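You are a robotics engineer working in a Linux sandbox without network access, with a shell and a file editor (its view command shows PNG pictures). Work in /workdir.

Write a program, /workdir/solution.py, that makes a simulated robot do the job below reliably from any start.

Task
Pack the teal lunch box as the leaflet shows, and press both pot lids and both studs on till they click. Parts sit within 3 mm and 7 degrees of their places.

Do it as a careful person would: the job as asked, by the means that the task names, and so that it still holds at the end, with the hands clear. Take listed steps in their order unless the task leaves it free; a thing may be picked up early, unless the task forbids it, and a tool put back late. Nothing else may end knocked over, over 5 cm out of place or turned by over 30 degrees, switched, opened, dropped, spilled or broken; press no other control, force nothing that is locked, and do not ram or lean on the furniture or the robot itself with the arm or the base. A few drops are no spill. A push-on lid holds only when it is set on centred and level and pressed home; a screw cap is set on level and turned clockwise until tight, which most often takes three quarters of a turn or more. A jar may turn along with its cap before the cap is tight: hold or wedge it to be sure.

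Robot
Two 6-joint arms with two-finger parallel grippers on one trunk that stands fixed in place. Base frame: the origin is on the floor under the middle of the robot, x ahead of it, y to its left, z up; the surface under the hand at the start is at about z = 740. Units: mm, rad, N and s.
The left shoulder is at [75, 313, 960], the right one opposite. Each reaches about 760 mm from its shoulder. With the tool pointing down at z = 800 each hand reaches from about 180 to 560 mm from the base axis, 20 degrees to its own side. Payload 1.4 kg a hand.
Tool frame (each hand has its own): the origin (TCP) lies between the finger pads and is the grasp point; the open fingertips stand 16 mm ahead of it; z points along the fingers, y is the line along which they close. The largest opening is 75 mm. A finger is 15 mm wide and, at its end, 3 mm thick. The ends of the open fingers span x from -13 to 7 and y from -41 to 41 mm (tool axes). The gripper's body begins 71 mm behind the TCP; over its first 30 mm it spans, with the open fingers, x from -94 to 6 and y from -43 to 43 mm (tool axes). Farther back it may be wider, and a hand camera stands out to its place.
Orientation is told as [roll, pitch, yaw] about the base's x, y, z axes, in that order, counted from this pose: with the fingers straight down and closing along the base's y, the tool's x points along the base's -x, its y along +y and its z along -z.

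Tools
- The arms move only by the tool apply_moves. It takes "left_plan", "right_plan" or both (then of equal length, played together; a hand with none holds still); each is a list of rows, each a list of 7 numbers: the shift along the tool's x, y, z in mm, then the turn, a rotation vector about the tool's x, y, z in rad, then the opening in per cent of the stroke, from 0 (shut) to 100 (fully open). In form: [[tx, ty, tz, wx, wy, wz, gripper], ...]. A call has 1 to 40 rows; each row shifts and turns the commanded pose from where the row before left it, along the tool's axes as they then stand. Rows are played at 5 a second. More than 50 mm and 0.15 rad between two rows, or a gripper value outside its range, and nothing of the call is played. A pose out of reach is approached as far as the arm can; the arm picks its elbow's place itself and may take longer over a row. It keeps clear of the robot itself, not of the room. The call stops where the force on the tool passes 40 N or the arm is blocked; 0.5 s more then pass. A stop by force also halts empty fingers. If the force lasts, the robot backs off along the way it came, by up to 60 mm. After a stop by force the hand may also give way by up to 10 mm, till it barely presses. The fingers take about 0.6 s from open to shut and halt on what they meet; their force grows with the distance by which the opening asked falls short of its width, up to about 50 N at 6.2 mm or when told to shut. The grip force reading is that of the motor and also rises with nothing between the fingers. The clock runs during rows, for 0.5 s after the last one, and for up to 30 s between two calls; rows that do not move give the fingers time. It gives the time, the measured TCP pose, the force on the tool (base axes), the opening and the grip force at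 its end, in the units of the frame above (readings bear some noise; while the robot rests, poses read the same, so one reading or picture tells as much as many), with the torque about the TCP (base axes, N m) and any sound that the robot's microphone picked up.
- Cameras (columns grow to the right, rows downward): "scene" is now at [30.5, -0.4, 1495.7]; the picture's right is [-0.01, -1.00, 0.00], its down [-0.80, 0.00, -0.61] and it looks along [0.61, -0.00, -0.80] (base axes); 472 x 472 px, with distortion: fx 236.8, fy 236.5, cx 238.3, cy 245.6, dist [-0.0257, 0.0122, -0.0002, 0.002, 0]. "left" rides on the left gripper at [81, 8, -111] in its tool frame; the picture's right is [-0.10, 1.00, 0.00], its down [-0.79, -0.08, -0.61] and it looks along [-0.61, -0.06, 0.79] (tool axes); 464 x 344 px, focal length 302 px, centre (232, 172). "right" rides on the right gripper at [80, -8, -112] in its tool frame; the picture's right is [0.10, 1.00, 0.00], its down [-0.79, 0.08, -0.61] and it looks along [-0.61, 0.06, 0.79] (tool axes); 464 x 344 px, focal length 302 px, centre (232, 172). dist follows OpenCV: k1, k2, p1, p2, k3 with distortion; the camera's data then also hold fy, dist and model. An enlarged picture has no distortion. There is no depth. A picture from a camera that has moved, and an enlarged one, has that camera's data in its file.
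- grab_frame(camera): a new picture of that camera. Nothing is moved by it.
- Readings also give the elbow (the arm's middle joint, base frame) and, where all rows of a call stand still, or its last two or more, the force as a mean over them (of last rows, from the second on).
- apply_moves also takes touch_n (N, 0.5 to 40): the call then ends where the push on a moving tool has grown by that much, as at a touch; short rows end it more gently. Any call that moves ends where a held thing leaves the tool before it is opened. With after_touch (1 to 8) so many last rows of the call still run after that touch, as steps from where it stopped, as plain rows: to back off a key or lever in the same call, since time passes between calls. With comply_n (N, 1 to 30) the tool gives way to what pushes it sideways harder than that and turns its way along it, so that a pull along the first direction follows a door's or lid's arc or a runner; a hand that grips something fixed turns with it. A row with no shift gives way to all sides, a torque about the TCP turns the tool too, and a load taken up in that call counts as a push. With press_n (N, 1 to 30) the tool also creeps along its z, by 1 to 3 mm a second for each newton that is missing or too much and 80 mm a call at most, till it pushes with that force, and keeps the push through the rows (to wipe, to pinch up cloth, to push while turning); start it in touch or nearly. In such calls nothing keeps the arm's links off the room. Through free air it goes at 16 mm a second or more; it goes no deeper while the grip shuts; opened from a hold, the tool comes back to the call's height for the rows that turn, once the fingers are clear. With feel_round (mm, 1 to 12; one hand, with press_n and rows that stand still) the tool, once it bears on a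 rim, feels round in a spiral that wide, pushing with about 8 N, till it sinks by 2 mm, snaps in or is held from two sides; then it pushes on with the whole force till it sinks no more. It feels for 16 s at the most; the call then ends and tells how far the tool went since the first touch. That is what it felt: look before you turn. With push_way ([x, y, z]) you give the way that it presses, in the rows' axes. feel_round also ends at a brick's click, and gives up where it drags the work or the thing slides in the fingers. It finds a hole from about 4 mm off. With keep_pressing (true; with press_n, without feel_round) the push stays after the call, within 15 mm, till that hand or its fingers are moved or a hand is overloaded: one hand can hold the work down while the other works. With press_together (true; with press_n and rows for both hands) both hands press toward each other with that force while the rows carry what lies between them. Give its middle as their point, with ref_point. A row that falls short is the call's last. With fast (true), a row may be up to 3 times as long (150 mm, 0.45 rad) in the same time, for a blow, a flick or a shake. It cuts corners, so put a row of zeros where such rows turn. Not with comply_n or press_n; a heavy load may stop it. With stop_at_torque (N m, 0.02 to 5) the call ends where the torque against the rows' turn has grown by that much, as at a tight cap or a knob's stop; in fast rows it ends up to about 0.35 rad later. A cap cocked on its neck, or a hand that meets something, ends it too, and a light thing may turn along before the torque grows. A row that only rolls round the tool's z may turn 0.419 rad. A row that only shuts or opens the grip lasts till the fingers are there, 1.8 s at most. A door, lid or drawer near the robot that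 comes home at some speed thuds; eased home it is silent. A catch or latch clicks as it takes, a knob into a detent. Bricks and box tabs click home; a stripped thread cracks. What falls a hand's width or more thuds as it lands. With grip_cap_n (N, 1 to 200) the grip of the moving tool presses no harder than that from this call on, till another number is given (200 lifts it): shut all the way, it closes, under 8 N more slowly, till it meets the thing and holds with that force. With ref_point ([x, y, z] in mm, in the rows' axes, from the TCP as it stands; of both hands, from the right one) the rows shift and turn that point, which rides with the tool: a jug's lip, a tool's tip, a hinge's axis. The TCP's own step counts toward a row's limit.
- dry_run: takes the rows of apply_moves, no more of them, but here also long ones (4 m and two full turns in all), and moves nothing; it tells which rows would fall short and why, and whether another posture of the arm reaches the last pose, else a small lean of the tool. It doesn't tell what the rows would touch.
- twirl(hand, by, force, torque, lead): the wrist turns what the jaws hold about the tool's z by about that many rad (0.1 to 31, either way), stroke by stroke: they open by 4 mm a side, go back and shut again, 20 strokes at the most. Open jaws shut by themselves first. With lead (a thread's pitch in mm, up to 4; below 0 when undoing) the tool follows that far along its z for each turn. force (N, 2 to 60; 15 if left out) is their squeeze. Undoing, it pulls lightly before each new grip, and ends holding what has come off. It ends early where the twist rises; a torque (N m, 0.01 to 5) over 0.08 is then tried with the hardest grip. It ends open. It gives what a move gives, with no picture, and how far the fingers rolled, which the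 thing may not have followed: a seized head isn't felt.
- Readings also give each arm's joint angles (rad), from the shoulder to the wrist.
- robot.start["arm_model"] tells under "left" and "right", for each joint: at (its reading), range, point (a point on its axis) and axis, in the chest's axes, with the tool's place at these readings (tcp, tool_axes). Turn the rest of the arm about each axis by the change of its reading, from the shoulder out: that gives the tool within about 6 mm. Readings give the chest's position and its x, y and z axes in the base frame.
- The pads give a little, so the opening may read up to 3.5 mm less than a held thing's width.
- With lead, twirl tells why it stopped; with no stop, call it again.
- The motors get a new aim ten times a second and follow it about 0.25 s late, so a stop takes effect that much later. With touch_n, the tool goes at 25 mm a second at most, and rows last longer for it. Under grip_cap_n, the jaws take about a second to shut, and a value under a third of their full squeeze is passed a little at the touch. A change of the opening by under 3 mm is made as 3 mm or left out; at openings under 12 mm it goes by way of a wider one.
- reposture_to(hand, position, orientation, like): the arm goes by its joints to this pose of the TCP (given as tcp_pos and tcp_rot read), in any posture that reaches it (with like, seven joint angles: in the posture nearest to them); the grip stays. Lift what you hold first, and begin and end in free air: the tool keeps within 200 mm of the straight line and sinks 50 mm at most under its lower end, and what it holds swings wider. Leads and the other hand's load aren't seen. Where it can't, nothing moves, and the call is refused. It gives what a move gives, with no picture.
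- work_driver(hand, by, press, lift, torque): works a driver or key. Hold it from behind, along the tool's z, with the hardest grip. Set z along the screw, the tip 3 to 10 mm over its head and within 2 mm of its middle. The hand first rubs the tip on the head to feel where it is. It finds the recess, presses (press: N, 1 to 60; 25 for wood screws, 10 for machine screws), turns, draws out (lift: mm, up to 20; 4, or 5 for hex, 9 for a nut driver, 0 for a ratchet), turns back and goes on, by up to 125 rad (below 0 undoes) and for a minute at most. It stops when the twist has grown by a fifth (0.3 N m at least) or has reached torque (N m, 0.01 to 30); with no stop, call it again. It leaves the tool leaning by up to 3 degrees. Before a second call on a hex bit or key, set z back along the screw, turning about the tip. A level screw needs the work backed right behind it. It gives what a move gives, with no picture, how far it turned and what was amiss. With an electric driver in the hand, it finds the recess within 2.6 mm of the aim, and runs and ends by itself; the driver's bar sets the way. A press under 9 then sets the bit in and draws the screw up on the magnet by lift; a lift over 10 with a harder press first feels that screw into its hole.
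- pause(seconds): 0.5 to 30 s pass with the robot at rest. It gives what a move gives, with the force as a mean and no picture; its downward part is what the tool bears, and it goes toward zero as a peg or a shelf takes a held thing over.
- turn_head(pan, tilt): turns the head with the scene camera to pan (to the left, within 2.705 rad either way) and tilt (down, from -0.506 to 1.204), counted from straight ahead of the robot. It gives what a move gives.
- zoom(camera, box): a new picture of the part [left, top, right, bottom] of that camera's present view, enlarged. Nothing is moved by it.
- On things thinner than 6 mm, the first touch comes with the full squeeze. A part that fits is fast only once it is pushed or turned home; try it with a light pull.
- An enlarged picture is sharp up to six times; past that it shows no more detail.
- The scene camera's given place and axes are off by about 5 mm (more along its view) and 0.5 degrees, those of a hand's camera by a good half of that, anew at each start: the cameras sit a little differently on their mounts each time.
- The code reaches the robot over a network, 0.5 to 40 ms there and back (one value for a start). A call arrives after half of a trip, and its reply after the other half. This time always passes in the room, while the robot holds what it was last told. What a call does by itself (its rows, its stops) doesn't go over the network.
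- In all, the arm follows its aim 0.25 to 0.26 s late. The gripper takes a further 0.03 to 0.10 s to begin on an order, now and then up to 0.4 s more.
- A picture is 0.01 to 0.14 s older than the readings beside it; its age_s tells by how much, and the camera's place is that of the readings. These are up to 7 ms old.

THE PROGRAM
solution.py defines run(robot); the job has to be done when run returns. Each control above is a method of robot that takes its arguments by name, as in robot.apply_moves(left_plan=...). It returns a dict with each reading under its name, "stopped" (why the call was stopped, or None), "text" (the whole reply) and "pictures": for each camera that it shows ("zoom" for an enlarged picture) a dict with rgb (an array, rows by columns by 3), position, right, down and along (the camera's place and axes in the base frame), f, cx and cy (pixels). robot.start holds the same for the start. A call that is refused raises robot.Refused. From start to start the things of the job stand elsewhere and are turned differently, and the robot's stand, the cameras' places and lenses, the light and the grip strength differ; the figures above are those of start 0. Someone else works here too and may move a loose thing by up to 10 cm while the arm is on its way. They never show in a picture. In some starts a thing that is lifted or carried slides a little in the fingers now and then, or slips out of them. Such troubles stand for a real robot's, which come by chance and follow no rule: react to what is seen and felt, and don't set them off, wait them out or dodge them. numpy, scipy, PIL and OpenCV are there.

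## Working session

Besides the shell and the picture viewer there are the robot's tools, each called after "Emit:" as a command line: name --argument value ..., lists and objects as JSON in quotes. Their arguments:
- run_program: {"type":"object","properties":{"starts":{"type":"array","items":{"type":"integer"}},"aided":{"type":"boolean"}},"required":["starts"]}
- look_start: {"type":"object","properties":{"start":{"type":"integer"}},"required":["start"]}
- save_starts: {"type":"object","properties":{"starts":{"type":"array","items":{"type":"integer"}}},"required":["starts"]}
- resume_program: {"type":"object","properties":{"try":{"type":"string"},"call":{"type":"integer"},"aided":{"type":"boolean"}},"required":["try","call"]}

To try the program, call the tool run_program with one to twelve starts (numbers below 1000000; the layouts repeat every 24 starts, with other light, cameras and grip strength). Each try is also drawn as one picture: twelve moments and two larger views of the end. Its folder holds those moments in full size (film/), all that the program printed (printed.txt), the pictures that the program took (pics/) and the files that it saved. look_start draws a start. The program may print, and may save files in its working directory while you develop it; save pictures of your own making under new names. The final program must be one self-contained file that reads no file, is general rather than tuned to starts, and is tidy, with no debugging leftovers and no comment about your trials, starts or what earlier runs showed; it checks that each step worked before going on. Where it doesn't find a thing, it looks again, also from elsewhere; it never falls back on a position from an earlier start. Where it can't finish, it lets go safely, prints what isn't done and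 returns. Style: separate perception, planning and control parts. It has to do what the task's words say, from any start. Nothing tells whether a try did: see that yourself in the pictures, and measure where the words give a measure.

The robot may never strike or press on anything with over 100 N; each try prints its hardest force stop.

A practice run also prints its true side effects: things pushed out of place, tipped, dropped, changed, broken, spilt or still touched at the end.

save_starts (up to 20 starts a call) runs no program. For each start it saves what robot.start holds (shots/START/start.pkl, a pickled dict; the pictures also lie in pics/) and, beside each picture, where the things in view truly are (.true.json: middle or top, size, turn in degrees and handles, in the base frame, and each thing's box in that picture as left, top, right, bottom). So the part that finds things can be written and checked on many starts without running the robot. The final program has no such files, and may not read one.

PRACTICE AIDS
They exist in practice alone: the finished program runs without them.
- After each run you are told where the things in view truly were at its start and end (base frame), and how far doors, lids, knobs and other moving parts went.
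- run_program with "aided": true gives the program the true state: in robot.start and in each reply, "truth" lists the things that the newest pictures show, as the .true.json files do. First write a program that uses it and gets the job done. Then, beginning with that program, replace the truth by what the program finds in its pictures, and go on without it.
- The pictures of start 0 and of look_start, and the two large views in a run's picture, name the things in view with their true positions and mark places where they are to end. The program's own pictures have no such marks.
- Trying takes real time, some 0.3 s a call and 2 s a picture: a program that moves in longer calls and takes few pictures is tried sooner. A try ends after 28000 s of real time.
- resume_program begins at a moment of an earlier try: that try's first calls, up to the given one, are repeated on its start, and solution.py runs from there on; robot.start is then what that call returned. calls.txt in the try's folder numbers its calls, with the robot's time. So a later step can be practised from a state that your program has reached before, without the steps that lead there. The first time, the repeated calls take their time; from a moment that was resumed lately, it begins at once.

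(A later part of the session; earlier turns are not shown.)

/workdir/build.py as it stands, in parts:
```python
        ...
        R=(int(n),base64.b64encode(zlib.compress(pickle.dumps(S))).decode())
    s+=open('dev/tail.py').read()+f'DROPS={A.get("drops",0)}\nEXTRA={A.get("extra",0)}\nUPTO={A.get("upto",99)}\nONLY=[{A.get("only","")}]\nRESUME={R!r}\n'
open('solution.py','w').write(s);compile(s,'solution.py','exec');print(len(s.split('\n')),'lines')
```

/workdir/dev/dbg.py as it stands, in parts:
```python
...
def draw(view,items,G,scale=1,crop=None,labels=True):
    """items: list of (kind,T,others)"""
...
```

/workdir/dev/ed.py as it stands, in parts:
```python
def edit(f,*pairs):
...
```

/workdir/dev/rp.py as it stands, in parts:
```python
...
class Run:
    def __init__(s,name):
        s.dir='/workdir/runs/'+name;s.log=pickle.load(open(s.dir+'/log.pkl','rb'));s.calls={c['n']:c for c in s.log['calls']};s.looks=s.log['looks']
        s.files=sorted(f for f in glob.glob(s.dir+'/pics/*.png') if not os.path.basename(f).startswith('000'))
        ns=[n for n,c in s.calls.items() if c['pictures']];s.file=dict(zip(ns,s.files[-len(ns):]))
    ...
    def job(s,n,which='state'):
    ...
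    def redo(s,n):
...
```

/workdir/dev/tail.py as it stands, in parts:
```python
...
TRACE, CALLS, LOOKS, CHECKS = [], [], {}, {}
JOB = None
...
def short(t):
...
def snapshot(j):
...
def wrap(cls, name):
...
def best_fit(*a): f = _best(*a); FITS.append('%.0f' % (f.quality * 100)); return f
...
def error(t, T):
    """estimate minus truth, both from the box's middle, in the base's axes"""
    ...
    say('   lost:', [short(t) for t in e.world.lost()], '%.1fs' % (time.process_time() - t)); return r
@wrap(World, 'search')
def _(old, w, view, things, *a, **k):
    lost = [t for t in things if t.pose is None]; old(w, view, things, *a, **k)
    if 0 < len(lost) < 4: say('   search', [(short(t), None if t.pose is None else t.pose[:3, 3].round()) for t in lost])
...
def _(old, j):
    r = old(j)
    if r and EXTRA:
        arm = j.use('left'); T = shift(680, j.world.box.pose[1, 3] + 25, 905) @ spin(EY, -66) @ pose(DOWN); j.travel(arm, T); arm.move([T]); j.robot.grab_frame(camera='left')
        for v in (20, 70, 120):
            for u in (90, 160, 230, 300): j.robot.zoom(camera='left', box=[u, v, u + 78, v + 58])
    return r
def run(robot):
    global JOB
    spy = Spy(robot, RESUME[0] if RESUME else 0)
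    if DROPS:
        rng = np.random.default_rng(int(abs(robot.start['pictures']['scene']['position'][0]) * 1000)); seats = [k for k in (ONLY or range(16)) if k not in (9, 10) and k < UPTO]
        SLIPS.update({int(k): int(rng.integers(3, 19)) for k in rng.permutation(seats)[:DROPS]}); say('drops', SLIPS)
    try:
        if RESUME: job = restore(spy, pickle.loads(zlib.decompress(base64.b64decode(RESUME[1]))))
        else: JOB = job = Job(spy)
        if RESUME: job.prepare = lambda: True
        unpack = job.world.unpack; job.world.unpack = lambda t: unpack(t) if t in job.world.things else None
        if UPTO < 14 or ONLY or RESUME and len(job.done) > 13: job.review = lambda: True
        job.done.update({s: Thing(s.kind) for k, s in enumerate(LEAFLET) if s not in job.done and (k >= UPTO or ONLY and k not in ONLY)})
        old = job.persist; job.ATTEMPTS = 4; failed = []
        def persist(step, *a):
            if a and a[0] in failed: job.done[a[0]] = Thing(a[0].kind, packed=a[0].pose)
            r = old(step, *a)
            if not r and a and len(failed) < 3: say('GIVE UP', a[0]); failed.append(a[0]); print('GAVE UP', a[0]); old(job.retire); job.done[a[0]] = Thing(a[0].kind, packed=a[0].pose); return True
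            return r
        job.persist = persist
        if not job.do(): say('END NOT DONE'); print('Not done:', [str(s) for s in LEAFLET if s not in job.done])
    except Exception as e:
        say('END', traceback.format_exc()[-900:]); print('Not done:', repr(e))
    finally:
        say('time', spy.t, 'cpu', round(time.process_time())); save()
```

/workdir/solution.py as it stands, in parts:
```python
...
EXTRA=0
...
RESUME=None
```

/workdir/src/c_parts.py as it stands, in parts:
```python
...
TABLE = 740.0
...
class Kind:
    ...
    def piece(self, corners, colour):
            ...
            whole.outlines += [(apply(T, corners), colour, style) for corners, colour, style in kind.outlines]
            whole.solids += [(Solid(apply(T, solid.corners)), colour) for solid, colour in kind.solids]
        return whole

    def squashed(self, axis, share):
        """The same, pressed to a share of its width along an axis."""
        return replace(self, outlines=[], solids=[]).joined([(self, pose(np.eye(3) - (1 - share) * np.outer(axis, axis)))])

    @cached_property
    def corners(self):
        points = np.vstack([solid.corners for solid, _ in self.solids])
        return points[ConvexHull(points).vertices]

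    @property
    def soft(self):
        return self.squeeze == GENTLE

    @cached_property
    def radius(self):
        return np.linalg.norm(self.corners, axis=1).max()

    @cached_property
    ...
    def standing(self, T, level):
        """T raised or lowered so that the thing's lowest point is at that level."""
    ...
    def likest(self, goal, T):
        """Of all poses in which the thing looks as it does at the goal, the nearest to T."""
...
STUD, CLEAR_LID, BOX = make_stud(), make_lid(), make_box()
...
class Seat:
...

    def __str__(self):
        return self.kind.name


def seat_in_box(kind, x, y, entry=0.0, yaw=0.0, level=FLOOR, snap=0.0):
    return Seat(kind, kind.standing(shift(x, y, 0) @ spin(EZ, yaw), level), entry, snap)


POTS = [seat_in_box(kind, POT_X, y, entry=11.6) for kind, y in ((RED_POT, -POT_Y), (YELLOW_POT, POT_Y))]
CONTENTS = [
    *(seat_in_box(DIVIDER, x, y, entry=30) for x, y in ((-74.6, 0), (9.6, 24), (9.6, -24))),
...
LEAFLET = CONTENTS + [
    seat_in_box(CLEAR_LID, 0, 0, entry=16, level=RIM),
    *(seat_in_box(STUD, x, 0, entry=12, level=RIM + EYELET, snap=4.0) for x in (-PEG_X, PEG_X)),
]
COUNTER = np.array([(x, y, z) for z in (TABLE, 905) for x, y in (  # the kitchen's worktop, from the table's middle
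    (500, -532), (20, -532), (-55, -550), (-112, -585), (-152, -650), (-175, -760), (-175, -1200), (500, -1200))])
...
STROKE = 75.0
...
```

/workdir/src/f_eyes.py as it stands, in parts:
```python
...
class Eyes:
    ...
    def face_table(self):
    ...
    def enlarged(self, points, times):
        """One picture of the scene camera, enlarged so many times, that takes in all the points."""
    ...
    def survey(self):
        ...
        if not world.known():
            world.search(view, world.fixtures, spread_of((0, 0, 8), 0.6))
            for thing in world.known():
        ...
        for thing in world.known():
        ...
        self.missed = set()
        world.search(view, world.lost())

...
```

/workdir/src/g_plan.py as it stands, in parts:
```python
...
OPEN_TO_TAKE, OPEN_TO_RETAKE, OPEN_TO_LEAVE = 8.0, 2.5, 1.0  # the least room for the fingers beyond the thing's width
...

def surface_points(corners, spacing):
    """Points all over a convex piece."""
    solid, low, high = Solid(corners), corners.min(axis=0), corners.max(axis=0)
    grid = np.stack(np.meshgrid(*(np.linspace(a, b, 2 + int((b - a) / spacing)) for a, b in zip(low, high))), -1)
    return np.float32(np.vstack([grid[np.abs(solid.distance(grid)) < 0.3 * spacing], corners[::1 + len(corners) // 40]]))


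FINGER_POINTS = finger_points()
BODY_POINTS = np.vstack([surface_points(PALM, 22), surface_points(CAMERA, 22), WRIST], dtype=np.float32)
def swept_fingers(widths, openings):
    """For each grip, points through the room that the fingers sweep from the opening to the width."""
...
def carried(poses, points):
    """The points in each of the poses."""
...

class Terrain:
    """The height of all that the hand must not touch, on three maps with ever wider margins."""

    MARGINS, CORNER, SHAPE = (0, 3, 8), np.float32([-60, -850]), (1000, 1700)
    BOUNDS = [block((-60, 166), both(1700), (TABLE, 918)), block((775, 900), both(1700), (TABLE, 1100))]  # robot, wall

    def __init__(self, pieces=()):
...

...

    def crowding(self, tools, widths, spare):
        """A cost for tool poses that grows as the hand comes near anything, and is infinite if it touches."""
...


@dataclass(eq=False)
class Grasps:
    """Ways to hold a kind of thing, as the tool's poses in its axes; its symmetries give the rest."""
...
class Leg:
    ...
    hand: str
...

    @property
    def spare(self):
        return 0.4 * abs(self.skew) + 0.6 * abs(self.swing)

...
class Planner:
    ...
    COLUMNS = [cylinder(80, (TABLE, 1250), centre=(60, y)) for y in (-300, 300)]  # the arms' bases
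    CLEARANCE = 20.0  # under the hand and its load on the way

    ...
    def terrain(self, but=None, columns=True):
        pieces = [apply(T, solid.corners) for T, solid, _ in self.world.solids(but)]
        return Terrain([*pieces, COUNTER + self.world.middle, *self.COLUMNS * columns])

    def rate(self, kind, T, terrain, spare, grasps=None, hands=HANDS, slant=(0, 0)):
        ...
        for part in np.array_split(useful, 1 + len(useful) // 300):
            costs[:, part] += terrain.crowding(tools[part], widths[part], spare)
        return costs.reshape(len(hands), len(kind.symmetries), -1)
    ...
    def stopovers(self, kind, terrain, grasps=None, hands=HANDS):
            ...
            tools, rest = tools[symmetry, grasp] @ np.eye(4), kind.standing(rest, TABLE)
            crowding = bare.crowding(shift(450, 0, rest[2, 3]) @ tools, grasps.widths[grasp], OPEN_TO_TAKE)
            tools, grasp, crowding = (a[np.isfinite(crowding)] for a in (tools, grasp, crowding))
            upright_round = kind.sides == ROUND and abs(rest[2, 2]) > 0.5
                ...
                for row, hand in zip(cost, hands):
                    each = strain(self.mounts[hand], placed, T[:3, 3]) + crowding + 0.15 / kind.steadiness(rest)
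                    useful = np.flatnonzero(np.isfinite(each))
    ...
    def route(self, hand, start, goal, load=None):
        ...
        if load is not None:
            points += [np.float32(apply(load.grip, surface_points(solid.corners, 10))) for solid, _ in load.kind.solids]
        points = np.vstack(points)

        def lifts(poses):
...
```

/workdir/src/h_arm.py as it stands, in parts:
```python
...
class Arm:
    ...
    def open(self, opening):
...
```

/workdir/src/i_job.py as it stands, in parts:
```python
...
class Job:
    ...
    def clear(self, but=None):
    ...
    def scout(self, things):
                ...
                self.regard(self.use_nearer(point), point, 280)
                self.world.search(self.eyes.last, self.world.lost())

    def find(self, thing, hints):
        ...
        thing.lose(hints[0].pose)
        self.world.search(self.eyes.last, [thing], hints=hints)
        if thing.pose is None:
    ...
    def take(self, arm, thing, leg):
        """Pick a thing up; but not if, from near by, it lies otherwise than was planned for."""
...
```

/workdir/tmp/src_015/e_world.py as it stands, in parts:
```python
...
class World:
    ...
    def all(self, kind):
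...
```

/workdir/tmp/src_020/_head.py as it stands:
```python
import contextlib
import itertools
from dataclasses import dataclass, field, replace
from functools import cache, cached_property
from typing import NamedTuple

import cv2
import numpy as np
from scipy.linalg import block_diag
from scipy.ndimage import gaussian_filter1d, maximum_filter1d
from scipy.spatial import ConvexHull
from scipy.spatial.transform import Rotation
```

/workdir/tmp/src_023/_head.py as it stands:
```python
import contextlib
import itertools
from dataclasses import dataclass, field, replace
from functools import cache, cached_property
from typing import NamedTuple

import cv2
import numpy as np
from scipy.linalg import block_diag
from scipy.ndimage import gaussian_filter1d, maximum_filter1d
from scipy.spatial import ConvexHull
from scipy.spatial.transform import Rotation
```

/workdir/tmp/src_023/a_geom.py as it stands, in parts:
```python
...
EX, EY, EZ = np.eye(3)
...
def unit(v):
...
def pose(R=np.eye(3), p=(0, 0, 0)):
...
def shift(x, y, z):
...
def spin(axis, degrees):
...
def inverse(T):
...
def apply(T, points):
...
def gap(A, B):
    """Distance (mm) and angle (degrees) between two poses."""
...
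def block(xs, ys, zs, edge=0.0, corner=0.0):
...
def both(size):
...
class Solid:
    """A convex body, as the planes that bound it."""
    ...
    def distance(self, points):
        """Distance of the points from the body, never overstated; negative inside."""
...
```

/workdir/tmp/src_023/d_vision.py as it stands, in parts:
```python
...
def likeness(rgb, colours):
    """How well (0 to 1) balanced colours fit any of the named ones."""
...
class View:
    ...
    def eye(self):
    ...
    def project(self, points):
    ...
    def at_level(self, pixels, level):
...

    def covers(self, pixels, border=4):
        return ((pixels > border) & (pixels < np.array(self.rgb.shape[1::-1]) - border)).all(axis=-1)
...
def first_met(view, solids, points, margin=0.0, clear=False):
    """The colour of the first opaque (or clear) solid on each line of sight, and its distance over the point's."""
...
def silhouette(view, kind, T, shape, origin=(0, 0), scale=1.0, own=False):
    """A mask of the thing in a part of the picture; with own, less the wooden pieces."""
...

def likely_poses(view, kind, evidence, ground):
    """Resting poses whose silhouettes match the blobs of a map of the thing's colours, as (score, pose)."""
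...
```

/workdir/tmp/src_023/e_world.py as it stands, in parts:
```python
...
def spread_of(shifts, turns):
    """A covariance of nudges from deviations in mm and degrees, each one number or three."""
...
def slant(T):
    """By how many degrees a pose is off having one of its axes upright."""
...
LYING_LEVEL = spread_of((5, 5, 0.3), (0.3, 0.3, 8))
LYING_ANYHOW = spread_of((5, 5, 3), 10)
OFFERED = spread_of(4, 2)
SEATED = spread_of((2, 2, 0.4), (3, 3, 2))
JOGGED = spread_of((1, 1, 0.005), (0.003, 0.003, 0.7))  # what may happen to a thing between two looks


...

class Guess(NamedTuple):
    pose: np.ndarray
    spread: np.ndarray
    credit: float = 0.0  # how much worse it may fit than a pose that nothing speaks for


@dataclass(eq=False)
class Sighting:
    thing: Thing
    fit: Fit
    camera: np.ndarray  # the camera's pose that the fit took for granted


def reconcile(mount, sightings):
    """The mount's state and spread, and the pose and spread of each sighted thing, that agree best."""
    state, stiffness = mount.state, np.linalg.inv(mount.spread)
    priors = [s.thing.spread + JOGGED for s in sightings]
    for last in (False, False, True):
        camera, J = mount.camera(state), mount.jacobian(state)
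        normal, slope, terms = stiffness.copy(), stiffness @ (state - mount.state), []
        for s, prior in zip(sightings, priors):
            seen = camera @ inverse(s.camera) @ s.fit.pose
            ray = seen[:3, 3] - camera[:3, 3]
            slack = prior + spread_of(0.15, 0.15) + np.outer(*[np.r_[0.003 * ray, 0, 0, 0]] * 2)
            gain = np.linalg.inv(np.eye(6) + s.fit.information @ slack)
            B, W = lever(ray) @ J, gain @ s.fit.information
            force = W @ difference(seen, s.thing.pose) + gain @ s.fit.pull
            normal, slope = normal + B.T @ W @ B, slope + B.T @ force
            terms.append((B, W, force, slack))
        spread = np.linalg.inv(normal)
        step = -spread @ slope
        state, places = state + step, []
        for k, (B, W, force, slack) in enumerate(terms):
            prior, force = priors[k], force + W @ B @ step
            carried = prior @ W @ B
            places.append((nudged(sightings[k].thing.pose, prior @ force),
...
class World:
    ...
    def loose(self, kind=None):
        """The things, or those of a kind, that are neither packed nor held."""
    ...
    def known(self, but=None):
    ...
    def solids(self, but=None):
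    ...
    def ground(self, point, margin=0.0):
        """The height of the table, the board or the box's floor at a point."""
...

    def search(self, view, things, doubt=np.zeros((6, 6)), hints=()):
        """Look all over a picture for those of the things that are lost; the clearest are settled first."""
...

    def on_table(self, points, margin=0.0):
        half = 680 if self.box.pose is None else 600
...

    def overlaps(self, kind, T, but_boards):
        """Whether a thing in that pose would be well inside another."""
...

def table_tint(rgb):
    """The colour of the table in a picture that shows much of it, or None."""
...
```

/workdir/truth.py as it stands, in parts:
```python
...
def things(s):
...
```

View /workdir/tmp/a.png

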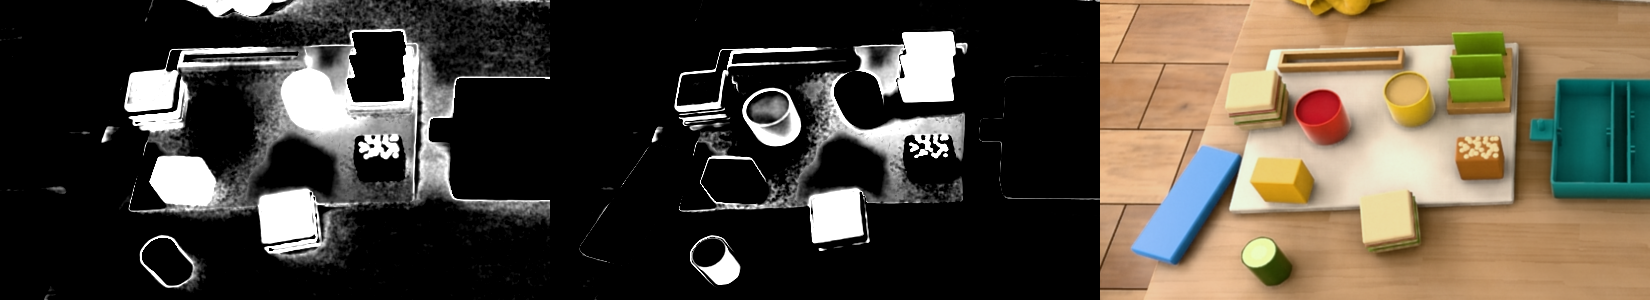

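```bash
cd /workdir && export OMP_NUM_THREADS=1 && cp -r src tmp/src_025 && python3 - <<'E'
exec(open('dev/ed.py').read())
# geometry: surface points
edit('src/g_plan.py',
 (('def surface_points(corners, spacing):','FINGER_POINTS = '),''),
 (('class Terrain:','@dataclass(eq=False)\nclass Grasps'),'''def crowding(terrain, tools, widths, spare):
    """A cost for tool poses that grows as the hand comes near anything, and is infinite if it touches."""
    swept = swept_fingers(widths, np.minimum(widths + spare, STROKE))
    tight, near, wide = terrain.clearance(carried(tools, swept), (0, 1, 2))
    body, = terrain.clearance(carried(tools, BODY_POINTS))
    cost = 0.12 * np.clip(4 - tight, 0, 5) + 1.2 * (near < -0.3) + 0.4 * (wide < -0.3) + 0.04 * np.clip(20 - body, 0, 20)
    return np.where((tight > -0.3) & (body > 4), cost + 2.0 * (wide < -20) * (spare > OPEN_TO_LEAVE), np.inf)


'''),
 ('terrain.crowding(tools[part]','crowding(terrain, tools[part]'),
 ('crowding = bare.crowding(shift(450, 0, rest[2, 3]) @ tools, grasps.widths[grasp], OPEN_TO_TAKE)\n            tools, grasp, crowding = (a[np.isfinite(crowding)] for a in (tools, grasp, crowding))',
  'tight = crowding(bare, shift(450, 0, rest[2, 3]) @ tools, grasps.widths[grasp], OPEN_TO_TAKE)\n            tools, grasp, tight = (a[np.isfinite(tight)] for a in (tools, grasp, tight))'),
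 ('+ crowding + 0.15','+ tight + 0.15'),
 ('''    CLEARANCE = 20.0''','''    BOUNDS = [block((-60, 166), both(1700), (TABLE, 918)), block((775, 900), both(1700), (TABLE, 1100))]  # robot, wall
    CLEARANCE = 20.0'''),
 ('''        pieces = [apply(T, solid.corners) for T, solid, _ in self.world.solids(but)]
        return Terrain([*pieces, COUNTER + self.world.middle, *self.COLUMNS * columns])''',
  '''        return self.world.terrain(but, [COUNTER + self.world.middle, *self.BOUNDS, *self.COLUMNS * columns])'''),
 ('''            points += [np.float32(apply(load.grip, surface_points(solid.corners, 10))) for solid, _ in load.kind.solids]
        points = np.vstack(points)
''','''            points += [np.float32(apply(load.grip, load.kind.skin))]
        points = np.vstack(points)
'''),
)
open('src/a_geom.py','a').write('''

def surface_points(corners, spacing):
    """Points all over a convex piece."""
    solid, low, high = Solid(corners), corners.min(axis=0), corners.max(axis=0)
    grid = np.stack(np.meshgrid(*(np.linspace(a, b, 2 + int((b - a) / spacing)) for a, b in zip(low, high))), -1)
    return np.float32(np.vstack([grid[np.abs(solid.distance(grid)) < 0.3 * spacing], corners[::1 + len(corners) // 40]]))
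''')
edit('src/c_parts.py',
 ('''    @property
    def soft(self):''','''    @cached_property
    def skin(self):
        return np.vstack([surface_points(solid.corners, np.clip(self.radius / 8, 5, 10)) for solid, _ in self.solids])

    @property
    def soft(self):'''),
 ('''    def __str__(self):
        return self.kind.name


def seat_in_box''','''    def __str__(self):
        return self.kind.name

    @property
    def place(self):
        """Its pose in the box."""
        return self.pose if self.base is None else self.base.pose @ self.pose


def seat_in_box'''))
edit('src/d_vision.py',
 (('def likely_poses(view, kind, evidence, ground):',None),'''def blobs_of(view, kind, evidence):
    """Patches in a map of a thing's colours that are large enough for it, as their middles and half sizes."""
    mask = cv2.morphologyEx(np.uint8(evidence > 0.5), cv2.MORPH_OPEN, np.ones((3, 3), np.uint8))
    _, labels, stats, middles = cv2.connectedComponentsWithStats(mask)
    for label, (left, top, width, height, area) in enumerate(stats[1:], 1):
        density = view.density(middles[label])
        least = 0.25 * np.prod(sorted(kind.size)[:2]) * density ** 2
        if area > least:
            pixels = np.argwhere(labels[top:top + height, left:left + width] == label)[:, ::-1]
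            parts = np.ceil(np.array([width, height]) / (3.2 * kind.radius * density))  # one that is too large is split
            cells = np.int32(pixels * parts / (width, height)) @ (1, 1000)
            for part in (pixels[cells == cell] + (left, top) for cell in np.unique(cells)):
                if len(part) > least:
                    yield (part.min(axis=0) + part.max(axis=0)) / 2, np.ptp(part, axis=0) / 2


class Patch:
    """The part of a map of a thing's colours about one blob, to be matched with the thing's silhouettes."""

    def __init__(self, view, kind, evidence, middle, extent):
        self.view, self.kind, self.middle, density = view, kind, middle, view.density(middle)
        self.scale = min(1.0, 44 / (np.sqrt(np.prod(sorted(kind.size)[1:])) * density))
        self.half = int(1.25 * kind.radius * density * self.scale) + 4
        size = np.int32(2 * (extent * self.scale + 1.3 * self.half)) + 1
        self.origin = middle - size / 2 / self.scale
        M = np.c_[np.eye(2) * self.scale, -self.origin * self.scale + (self.scale - 1) / 2]
        self.map = cv2.warpAffine(cv2.blur(evidence, (int(1 / self.scale + 0.5),) * 2), M, tuple(size))

    def match(self, turned, ground):
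        """How well the thing matches in that turn, and its pose on the ground where it matches best."""
        view, half, height = self.view, self.half, self.kind.standing(turned, 0)[2, 3]
        spot = view.at_level(self.middle, ground(view.at_level(self.middle, TABLE + height)) + height)
        inside = silhouette(view, self.kind, pose(turned[:3, :3], spot), (2 * half,) * 2,
                            self.middle - half / self.scale, self.scale, own=True)
        around = cv2.dilate(inside, np.ones((7, 7), np.uint8)) - inside
        template = np.float32(inside / max(inside.sum(), 1) - 0.8 * around / max(around.sum(), 1))
        _, score, _, corner = cv2.minMaxLoc(cv2.matchTemplate(self.map, template, cv2.TM_CCORR))
        pixel = self.origin + (np.array(corner) + half) / self.scale
        return score, pose(turned[:3, :3], view.at_level(pixel, ground(view.at_level(pixel, spot[2])) + height))

    def best(self, turns, ground, count):
        """The best matches among those turns that are unlike each other, as (score, pose)."""
        found = []
        for score, T in sorted((self.match(turned, ground) for turned in turns), key=lambda match: -match[0]):
            if score > 0.15 and len(found) < count and all(gap(T, self.kind.likest(U, T))[1] > 25 for _, U in found):
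                found.append((score, T))
        return found

    def resting(self, ground):
        """The best matches for each way of resting."""
        kind, found = self.kind, []
        for rest in kind.rests:
            span = 360 / kind.sides if abs(rest[2, 2]) > 0.5 else 180 if kind.two_way else 360
            found += self.best([spin(EZ, yaw) @ rest for yaw in np.arange(0, span, 10 if span > 20 else 20)], ground, 2)
        return found
'''),
 ('''    def covers(self, pixels, border=4):''','''    def density(self, pixel):
        """Pixels to a millimetre, for a thing on the table that shows there."""
        return self.focal / self.project(self.at_level(pixel, TABLE + 20))[1]

    def covers(self, pixels, border=4):'''))
edit('src/e_world.py',
 ('''JOGGED = ''','''PERCHED = spread_of(6, 12)
JOGGED = '''),
 (('class Guess(NamedTuple):','@dataclass(eq=False)\nclass Sighting'),'''class Guess(NamedTuple):
    pose: np.ndarray
    spread: np.ndarray
    credit: float = 0.0  # how much worse it may fit than a pose that nothing speaks for
    holder: Thing = None  # what it would sit in


class Terrain:
    """The height of convex pieces over the table, on three maps with ever wider margins."""

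    MARGINS, CORNER, SHAPE = (0, 3, 8), np.float32([-60, -850]), (1000, 1700)

    def __init__(self, pieces=()):
        self.maps = np.full((len(self.MARGINS), *self.SHAPE), TABLE, np.float32)
        for corners in sorted(pieces, key=lambda piece: piece[:, 2].max()):
            hull, top = cv2.convexHull(np.int32((corners[:, :2] - self.CORNER)[:, ::-1] * 8)), corners[:, 2].max()
            for heights, margin in zip(self.maps, self.MARGINS):
                cv2.fillConvexPoly(heights, hull, float(top), shift=3)
                cv2.polylines(heights, [hull], True, float(top), max(2 * margin - 1, 1), shift=3)

    def clearance(self, points, maps=(-1,)):
        """How far each set of points is above each of those maps."""
        rows, columns = (np.clip(np.int32(points[..., k] - self.CORNER[k] + 0.5), 0, self.SHAPE[k] - 1) for k in (0, 1))
        cells = rows * self.SHAPE[1] + columns
        return [(points[..., 2] - self.maps[k].take(cells)).min(axis=-1) for k in maps]

    def perches(self, kind, T, eye):
        """The poses on the line of sight in which a thing just rests on what is under it, the nearest to T first."""
        points, steps = apply(T, kind.skin), np.arange(-130.0, 110)[:, None] * unit(T[:3, 3] - eye)
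        points[:, :2] -= 3 * unit(points[:, :2] - T[:2, 3])  # it may stand close by a wall
        above = self.clearance(np.float32(points + steps[:, None]), (0,))[0] > 0
        return [shift(*step) @ T for step in sorted(steps[1:][above[:-1] & ~above[1:]], key=np.linalg.norm)] or [T]


'''),
 ('''    @property
    def middle(self):''','''    def terrain(self, but=None, more=()):
        return Terrain([*(apply(T, solid.corners) for T, solid, _ in self.solids(but)), *more])

    @property
    def middle(self):'''),
 (('    def search(self, view, things','    def on_table(self'),''),
 (('    def overlaps(self, kind, T, but_boards):','def table_tint'),'''    def overlaps(self, kind, T, but=()):
        """Whether a thing in that pose would be well inside another."""
        middle = kind.corners.mean(axis=0)
        core = apply(T, middle + np.vstack([share * (kind.corners - middle) for share in (0, 0.4, 0.75)]))
        return any(solid.distance(apply(inverse(other.pose), core)).min() < -1.0
                   for other in self.known() if other not in but for solid, _ in other.kind.solids)

    def free_seats(self, kind):
        """Guesses for a thing in the places that are made for it."""
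        found = [Guess(board.pose @ seat, SEATED, 0.25, board) for board in self.boards if board.pose is not None
                 for meant, seat in board.kind.seats if meant is kind]
        packed = [thing.packed for thing in self.things if thing.packed is not None and thing.kind is kind]
        return found + [Guess(self.box.pose @ seat.place, NEARLY_SEATED, -0.1, self.box) for seat in LEAFLET
                        if seat.kind is kind and self.box.pose is not None
                        and all(gap(T, seat.place)[0] > 15 for T in packed)]


class Search:
    """Looks all over one picture for lost things."""

    TUMBLES = [pose(R) for R in Rotation.random(200, random_state=0).as_matrix()]

    def __init__(self, world, view, doubt=np.zeros((6, 6)), hints=()):
        self.world, self.view, self.doubt, self.hints = world, view, doubt, list(hints)
        size = view.rgb.shape[1::-1]
        spots = view.at_level(np.mgrid[3:size[0]:6, 3:size[1]:6].T, TABLE + 15)
        hidden = (first_met(view, view.screens, spots.reshape(-1, 3))[1] < 1).reshape(spots.shape[:2])
        self.region, self.hidden = (cv2.resize(np.float32(mask), size) > 0.5
                                    for mask in (world.on_table(spots, 40), hidden))
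        self.rgb = cv2.GaussianBlur(view.rgb, (0, 0), 0.7)

    def find(self, things):
        """Give places to those of the things that are lost and show; the clearest are settled first."""
        plain, further = {}, {}
        for needed, thorough in ((0.8, False), (0.7, False), (0.62, True), (0.5, True)):
            for thing in [thing for thing in things if thing.pose is None]:
                kind = thing.kind
                if kind not in plain:
                    plain[kind] = self.hints + self.world.free_seats(kind) + self.plain_guesses(thing)
                if thorough and kind not in further:
                    further[kind] = self.further_guesses(thing)
                self.seek(thing, plain[kind] + further.get(kind, []), needed)

    def matches(self, thing, colours):
        """The best matches of a resting thing with the blobs of those colours, as (score, pose, patch)."""
        world, hidden, fixed = self.world, self.hidden, thing in self.world.fixtures
        for other in world.things:
            T = other.pose if other.packed is None else None if world.box.pose is None else world.box.pose @ other.packed
            if T is not None and other.grip is None and (fixed or other not in world.fixtures):
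                hidden = hidden | (silhouette(self.view, other.kind, T, hidden.shape) > 0)
        evidence = np.float32(np.where(hidden, 0.4, self.region * likeness(self.rgb, colours)))
        patches = [Patch(self.view, thing.kind, evidence, *blob) for blob in blobs_of(self.view, thing.kind, evidence)]
        found = [(score, T, patch) for patch in patches
                 for score, T in patch.resting((lambda _: TABLE) if fixed else world.ground) if world.on_table(T[:3, 3])]
        return sorted(found, key=lambda match: -match[0])[:4 + 6 * len(world.loose(thing.kind))]

    def plain_guesses(self, thing):
        return [Guess(T, LYING_LEVEL) for _, T, _ in self.matches(thing, thing.kind.colours)]

    def further_guesses(self, thing):
        """Guesses by the colour of the thing's main piece alone, and for it lying anyhow on other things."""
        matches = self.matches(thing, thing.kind.outlines[0][1])
        found = [Guess(T, LYING_LEVEL) for _, T, _ in matches]
        if thing not in self.world.fixtures:
            matches = sorted(matches + self.matches(thing, thing.kind.colours), key=lambda match: -match[0])
            patches, terrain = list(dict.fromkeys(patch for *_, patch in matches))[:4], self.world.terrain()
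            tumbled = [match for patch in patches for match in patch.best(self.TUMBLES, self.world.ground, 3)]
            for _, T, *_ in matches[:5] + sorted(tumbled, key=lambda match: -match[0])[:6]:
                found += [Guess(perch, PERCHED, -0.1) for perch in terrain.perches(thing.kind, T, self.view.eye)[:3]]
        return found

    def seek(self, thing, guesses, needed):
        """Give the thing the best pose that comes of the guesses, if that is good enough."""
        world, kind, best, tries = self.world, thing.kind, needed, 0 if needed > 0.75 else 4
        others, terrain = world.solids(), None if thing in world.fixtures else world.terrain()

        def fitted(T, spread):
            return best_fit(self.view, kind, T, spread + self.doubt, others, tries)

        def anyhow(T, spread):
            fit = fitted(T, spread)
            return fitted(terrain.perches(kind, fit.pose, self.view.eye)[0], spread) if fit.quality > 0.3 else fit

        for guess, spread, credit, holder in guesses:
            if world.overlaps(kind, guess, [holder, *world.boards]):
                continue
            fit = anyhow(guess, spread) if spread is PERCHED else fitted(guess, spread)
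            score = fit.quality + credit * (fit.quality > 0.45)
            if terrain and spread is LYING_LEVEL and 0.15 < fit.quality < 0.95:
                steps = [world.ground(guess[:3, 3], way * kind.radius) for way in (-1, 1)]
                askew = anyhow(kind.standing(guess, np.mean(steps)), LYING_ANYHOW)
                handicap = 0.05 if steps[0] < steps[1] and slant(askew.pose) > 5 else 0.25
                if askew.quality - handicap > score or world.overlaps(kind, fit.pose):
                    fit, spread, score = askew, LYING_ANYHOW, askew.quality - 0.03
            if score > best and not world.overlaps(kind, fit.pose, [holder, *world.boards * (spread is not LYING_LEVEL)]):
                best, thing.pose = score, fit.pose
                thing.spread = np.linalg.inv(np.linalg.inv(spread) + 0.05 * fit.information)
            if best > 0.92 and terrain:
                break


'''),
 ('SEATED = spread_of((2, 2, 0.4), (3, 3, 2))\n','SEATED = spread_of((2, 2, 0.4), (3, 3, 2))\nNEARLY_SEATED = spread_of(4, 5)\n'))
edit('src/f_eyes.py',
 ('world.search(view, world.fixtures, spread_of((0, 0, 8), 0.6))','Search(world, view, spread_of((0, 0, 8), 0.6)).find(world.fixtures)'),
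 ('world.search(view, world.lost())','Search(world, view).find(world.lost())'))
edit('src/i_job.py',
 ('self.world.search(self.eyes.last, self.world.lost())','Search(self.world, self.eyes.last).find(self.world.lost())'),
 ('self.world.search(self.eyes.last, [thing], hints=hints)','Search(self.world, self.eyes.last, hints=hints).find([thing])'))
edit('dev/tail.py',
 ('''@wrap(World, 'search')
def _(old, w, view, things, *a, **k):
    lost = [t for t in things if t.pose is None]; old(w, view, things, *a, **k)''','''@wrap(Search, 'find')
def _(old, w, things):
    lost = [t for t in things if t.pose is None]; old(w, things)'''),
 ("        if RESUME: job.prepare = lambda: True\n","""        if EXTRA == 2: job.eyes.face_table(); job.clear(); LOOKS[spy.n + 1] = dict(state=snapshot(JOB), hand='scene'); job.eyes.enlarged(block((140, 780), (-620, 720), (TABLE, TABLE + 50)), 3.75); return
        if RESUME: job.prepare = lambda: True
"""),("if r and EXTRA:","if r and EXTRA == 1:"),("job.ATTEMPTS = 4","job.ATTEMPTS = 7"))
E
cat dev/sv1.py | head -30; cat > dev/sv2.py <<'E'
"""sv2.py RUN[:n]... : redo a survey (first one by default), compare with truth"""
from rp import *
import time
for a in sys.argv[1:]:
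    if '=' in a or a in('v','show'): continue
    name,_,n=a.partition(':');R=Run(name);n=int(n) if n else min(k for k in R.looks if R.looks[k]['hand']=='scene')
    t0=time.process_time();j,v=R.redo(n);dt=time.process_time()-t0;W=j.world
    truth={}
    for k in range(n,j.robot.n+1):
        for u in R.calls[k].get('truth') or []: truth[(u['name'],tuple(u['centre']))]=u
    j.robot.truth=list(truth.values());out=[]
    for t in W.loose():
        if t.pose is None: out.append(short(t)+':LOST');continue
        e=error(t,t.pose);m=re.search(r'ERR\[(.*)\] tilt (\d+)/(\S+)',e)
        if m and t.kind is not STUD or m and np.linalg.norm(np.array(m[1].split(),float))<40:
            d=np.array(m[1].split(),float);tt=float(m[3]);tilt=np.degrees(np.arccos(np.clip(t.pose[2,2],-1,1)))
            if t.kind.two_way: tilt,tt=min(tilt,180-tilt),min(tt,180-tt)
            if np.linalg.norm(d)>(4.5) or abs(tilt-tt)>5 or 'v' in sys.argv: out.append(f'{short(t)}:{d.round()} {tilt:.0f}/{tt:.0f}')
    print(a,'%.0fs'%dt,' '.join(out),flush=True)
    if 'show' in sys.argv: cv2.imwrite('../tmp/a.png',draw(v,[(t.kind,t.pose,W.solids(but=t)) for t in W.known()],globals(),1)[:,:,::-1])
E
cd dev; grep -n "survey#" ../runs/025_start25/trace.txt | cut -c1-22 | tr '\n' ' '; python3 sv2.py 025_start33 025_start27 025_start25 025_start32
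```

```text
from dbg import *
G=load_src('a_geom','b_kin','c_parts','d_vision','e_world',g=globals())
def survey(s):
    pic=pickle.load(open(f'/workdir/tmp/mosaic{s}.pkl','rb'));w=pic['rgb'].shape[1]
    tint=table_tint(pic['rgb'][:,w//4:3*w//4])
    view=View(np.float32(pic['rgb']*TABLE_TINT/tint),pic['f'],np.array([pic['cx'],pic['cy']]),given_pose(pic),[(np.eye(4),PLATFORM,None)])
    m=Mount(spread_of((.01,.01,8),(.6,.6,.001)));m.given=view.pose;W=World()
    W.search(view,W.things[:3],spread_of((0,0,8),.6))
    for t in W.known(): t.pose=t.kind.standing(pose(turn_onto(t.pose[:3,2],EZ)@t.pose[:3,:3],t.pose[:3,3]),TABLE);t.spread=LYING_LEVEL
    W.follow(view,m,W.known())
    W.search(view,W.things,least=.3)
    for t in W.known(): t.spread=t.spread+spread_of((3,3,0),0)
    W.follow(view,m,W.known())
    return view,m,W
if __name__=='__main__':
  ims=[]
  for s in map(int,sys.argv[1:]):
    t0=time.time();view,m,W=survey(s);T=pickle.load(open(f'/workdir/runs/008_start{s}/things.pkl','rb'))
    print('==',s,round(time.time()-t0,1),'s cam',m.state*[1,1,1,57,57,57],'LOST',[str(t) for t in W.lost()])
    o=[];ref=centre(W.box,G)-T[0]['centre']
    for t in W.known():
        f=fit_outline(view,t.kind,t.pose,t.spread+JOGGED,W.solids(but=t));c=centre(t,G)-ref
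        C=[u for u in T if NAMES.get(u['name'],u['name'])==t.kind.name];u=min(C,key=lambda u:np.linalg.norm(u['centre']-c)) if C else None
        tilt=np.degrees(np.arccos(min(1,t.pose[2,2] if not t.kind.two_way else abs(t.pose[2,2]))))
        if u and np.linalg.norm(c-u['centre'])<60:
            if f.quality<.66 or np.linalg.norm(c-u['centre'])>6 or abs(tilt-u['tilt'])>4: o.append(f"{t} q{f.quality:.2f} {(c-u['centre']).round().astype(int).tolist()} T{tilt:.0f}/{u['tilt']}".replace(', ',','))
        elif f.quality<.8: o.append(f"{t} q{f.quality:.2f} @{c.round().astype(int).tolist()} T{tilt:.0f} y{heading(t.pose):.0f}".replace(', ',','))
    print('   '+'; '.join(o));c=view.project(W.box.pose[:3,3])[0].astype(int);ims.append(draw_world(view,W,G)[max(0,c[1]-230):c[1]+250,max(0,c[0]-680):c[0]+100])
  show(ims[:4],cols=2)
2:  survey#5 11:  survey#27 cam0.1/ 49:  survey#125 cam0.2 55:  survey#135 cam0.1 59:  survey#145 cam0.1 72:  survey#169 cam0.1 136:  survey#302 cam0. 247:  survey#533 cam0. 252:  survey#541 cam0. 283:  survey#580 cam0. 287:  survey#588 cam0. 318:  survey#627 cam0. 322:  survey#635 cam0. 428:  survey#806 cam0. 433:  survey#814 cam0. 464:  survey#852 cam0. 468:  survey#860 cam0. 499:  survey#898 cam0. 503:  survey#906 cam0. 543:  survey#957 cam0. 561:  survey#1032 cam0 566:  survey#1042 cam0 025_start33 30s san0:[4. 4. 4.] 30/12
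025_start27 24s redpot:[ 3.  3. -4.] 9/11
025_start25 22s icepac:[6. 2. 0.] 0/0 redpot:[ 5. -0.  0.] 0/0 san0:[4. 4. 0.] 0/0 san1:[3. 3. 0.] 0/0 che:[3. 0. 2.] 90/0 stu1:[-5.  2.  0.] 0/0
025_start32 26s 
```

```bash
cd /workdir/dev; export OMP_NUM_THREADS=1; for r in 025_start25 025_start27 025_start32 025_start33; do grep -A4 "TROUBLE.*\(TEST DROP\|left the tool\)" ../runs/$r/trace.txt | grep -o "survey#[0-9]*" | sed "s/survey#/$r:/"; done | tr '\n' ' ' > ../tmp/drops.txt; cat ../tmp/drops.txt; echo; (python3 sv2.py $(cut -d' ' -f1-8 ../tmp/drops.txt) & python3 sv2.py $(cut -d' ' -f9- ../tmp/drops.txt); wait)
```

```text
025_start25:125 025_start25:169 025_start25:302 025_start25:533 025_start25:806 025_start27:130 025_start27:179 025_start27:338 025_start27:390 025_start32:129 025_start32:269 025_start32:517 025_start33:293 025_start33:586 025_start33:639 025_start33:759 
025_start27:390 2s 
025_start32:129 4s icepac:[-2. -0.  4.] 89/90
025_start32:269 4s icepac:[-3. -0.  5.] 90/90
025_start32:517 4s redpotlid:[-3. -1.  6.] 3/0
025_start33:293 17s 
025_start33:586 1s 
025_start33:639 1s 
025_start33:759 1s 
025_start25:125 148s lunbox:LOST fooboa:LOST lidboa:LOST clelid:LOST icepac:LOST div0:LOST redpot:LOST yelpot:LOST redpotlid:LOST yelpotlid:LOST fla:LOST cuc:LOST san0:LOST san1:LOST che:LOST stu1:LOST
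025_start25:169 144s lunbox:LOST fooboa:LOST lidboa:LOST clelid:LOST redpot:LOST yelpot:LOST redpotlid:LOST yelpotlid:LOST cuc:LOST san1:LOST stu1:LOST
025_start25:302 79s lunbox:LOST fooboa:LOST redpot:LOST yelpotlid:LOST cuc:LOST
025_start25:533 119s lunbox:LOST fooboa:LOST lidboa:LOST clelid:LOST redpotlid:LOST yelpotlid:LOST stu1:LOST
025_start25:806 86s lunbox:LOST fooboa:LOST lidboa:LOST clelid:LOST redpotlid:LOST
Still running in the background as job /tmp/bash_jobs.1000/04f6068c8154 (pid 8731).
```

```bash
cd /workdir/dev; export OMP_NUM_THREADS=1; kill -- -$(cat /tmp/bash_jobs.1000/04f6068c8154/pid) 2>/dev/null; ls ../runs/025_start25/pics | sed -n '1,4p;300,303p'; ls ../runs/025_start25/pics | wc -l; python3 - <<'E'
import pickle
L=pickle.load(open('../runs/025_start25/log.pkl','rb'));ns=[c['n'] for c in L['calls'] if c['pictures']];print(len(ns),ns[:5],ns[-3:])
E
ls ../runs/025_start25/pics | tail -3
```

```text
000_left.json
000_left.png
000_right.json
000_right.png
361_left.png
368_zoom.json
368_zoom.png
370_right.json
822
408 [2, 5, 6, 7, 8] [1047, 1048, 1049]
997_right.png
999_right.json
999_right.png
```

```bash
cd /workdir/dev; export OMP_NUM_THREADS=1; sed -i "s/if not os.path.basename(f).startswith('000'))/if not os.path.basename(f).startswith('000'));s.files.sort(key=lambda f:int(os.path.basename(f).split('_')[0]))/" rp.py; timeout 300 python3 sv2.py 025_start25:125 025_start25:169 025_start25:302 025_start25:533 025_start25:806 025_start27:130 025_start27:179 025_start27:213; cd ..; python3 build.py extra=2
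```

```text
025_start25:125 1s icepac:[6. 1. 0.] 0/0 redpot:[ 5. -1.  0.] 1/0 san0:[4. 3. 0.] 0/0 che:[ 2. -0.  2.] 90/0 stu1:[-5.  2.  0.] 0/0
025_start25:169 1s redpot:[ 5. -1.  0.] 1/0 san0:[4. 3. 0.] 0/0 che:[ 2. -0.  2.] 90/0 stu1:[-5.  2.  0.] 0/0
025_start25:302 1s stu1:[-5.  2.  0.] 0/0
025_start25:533 1s redpotlid:[-5.  0.  6.] 2/0 stu1:[-4.  2.  0.] 0/0
025_start25:806 11s div0:LOST stu1:[-5.  2.  0.] 0/0
025_start27:130 1s yelpotlid:[ 1. -3. -4.] 2/0
025_start27:179 17s 
025_start27:213 1s san0:[ 2.  4. -3.] 0/90
2483 lines
```

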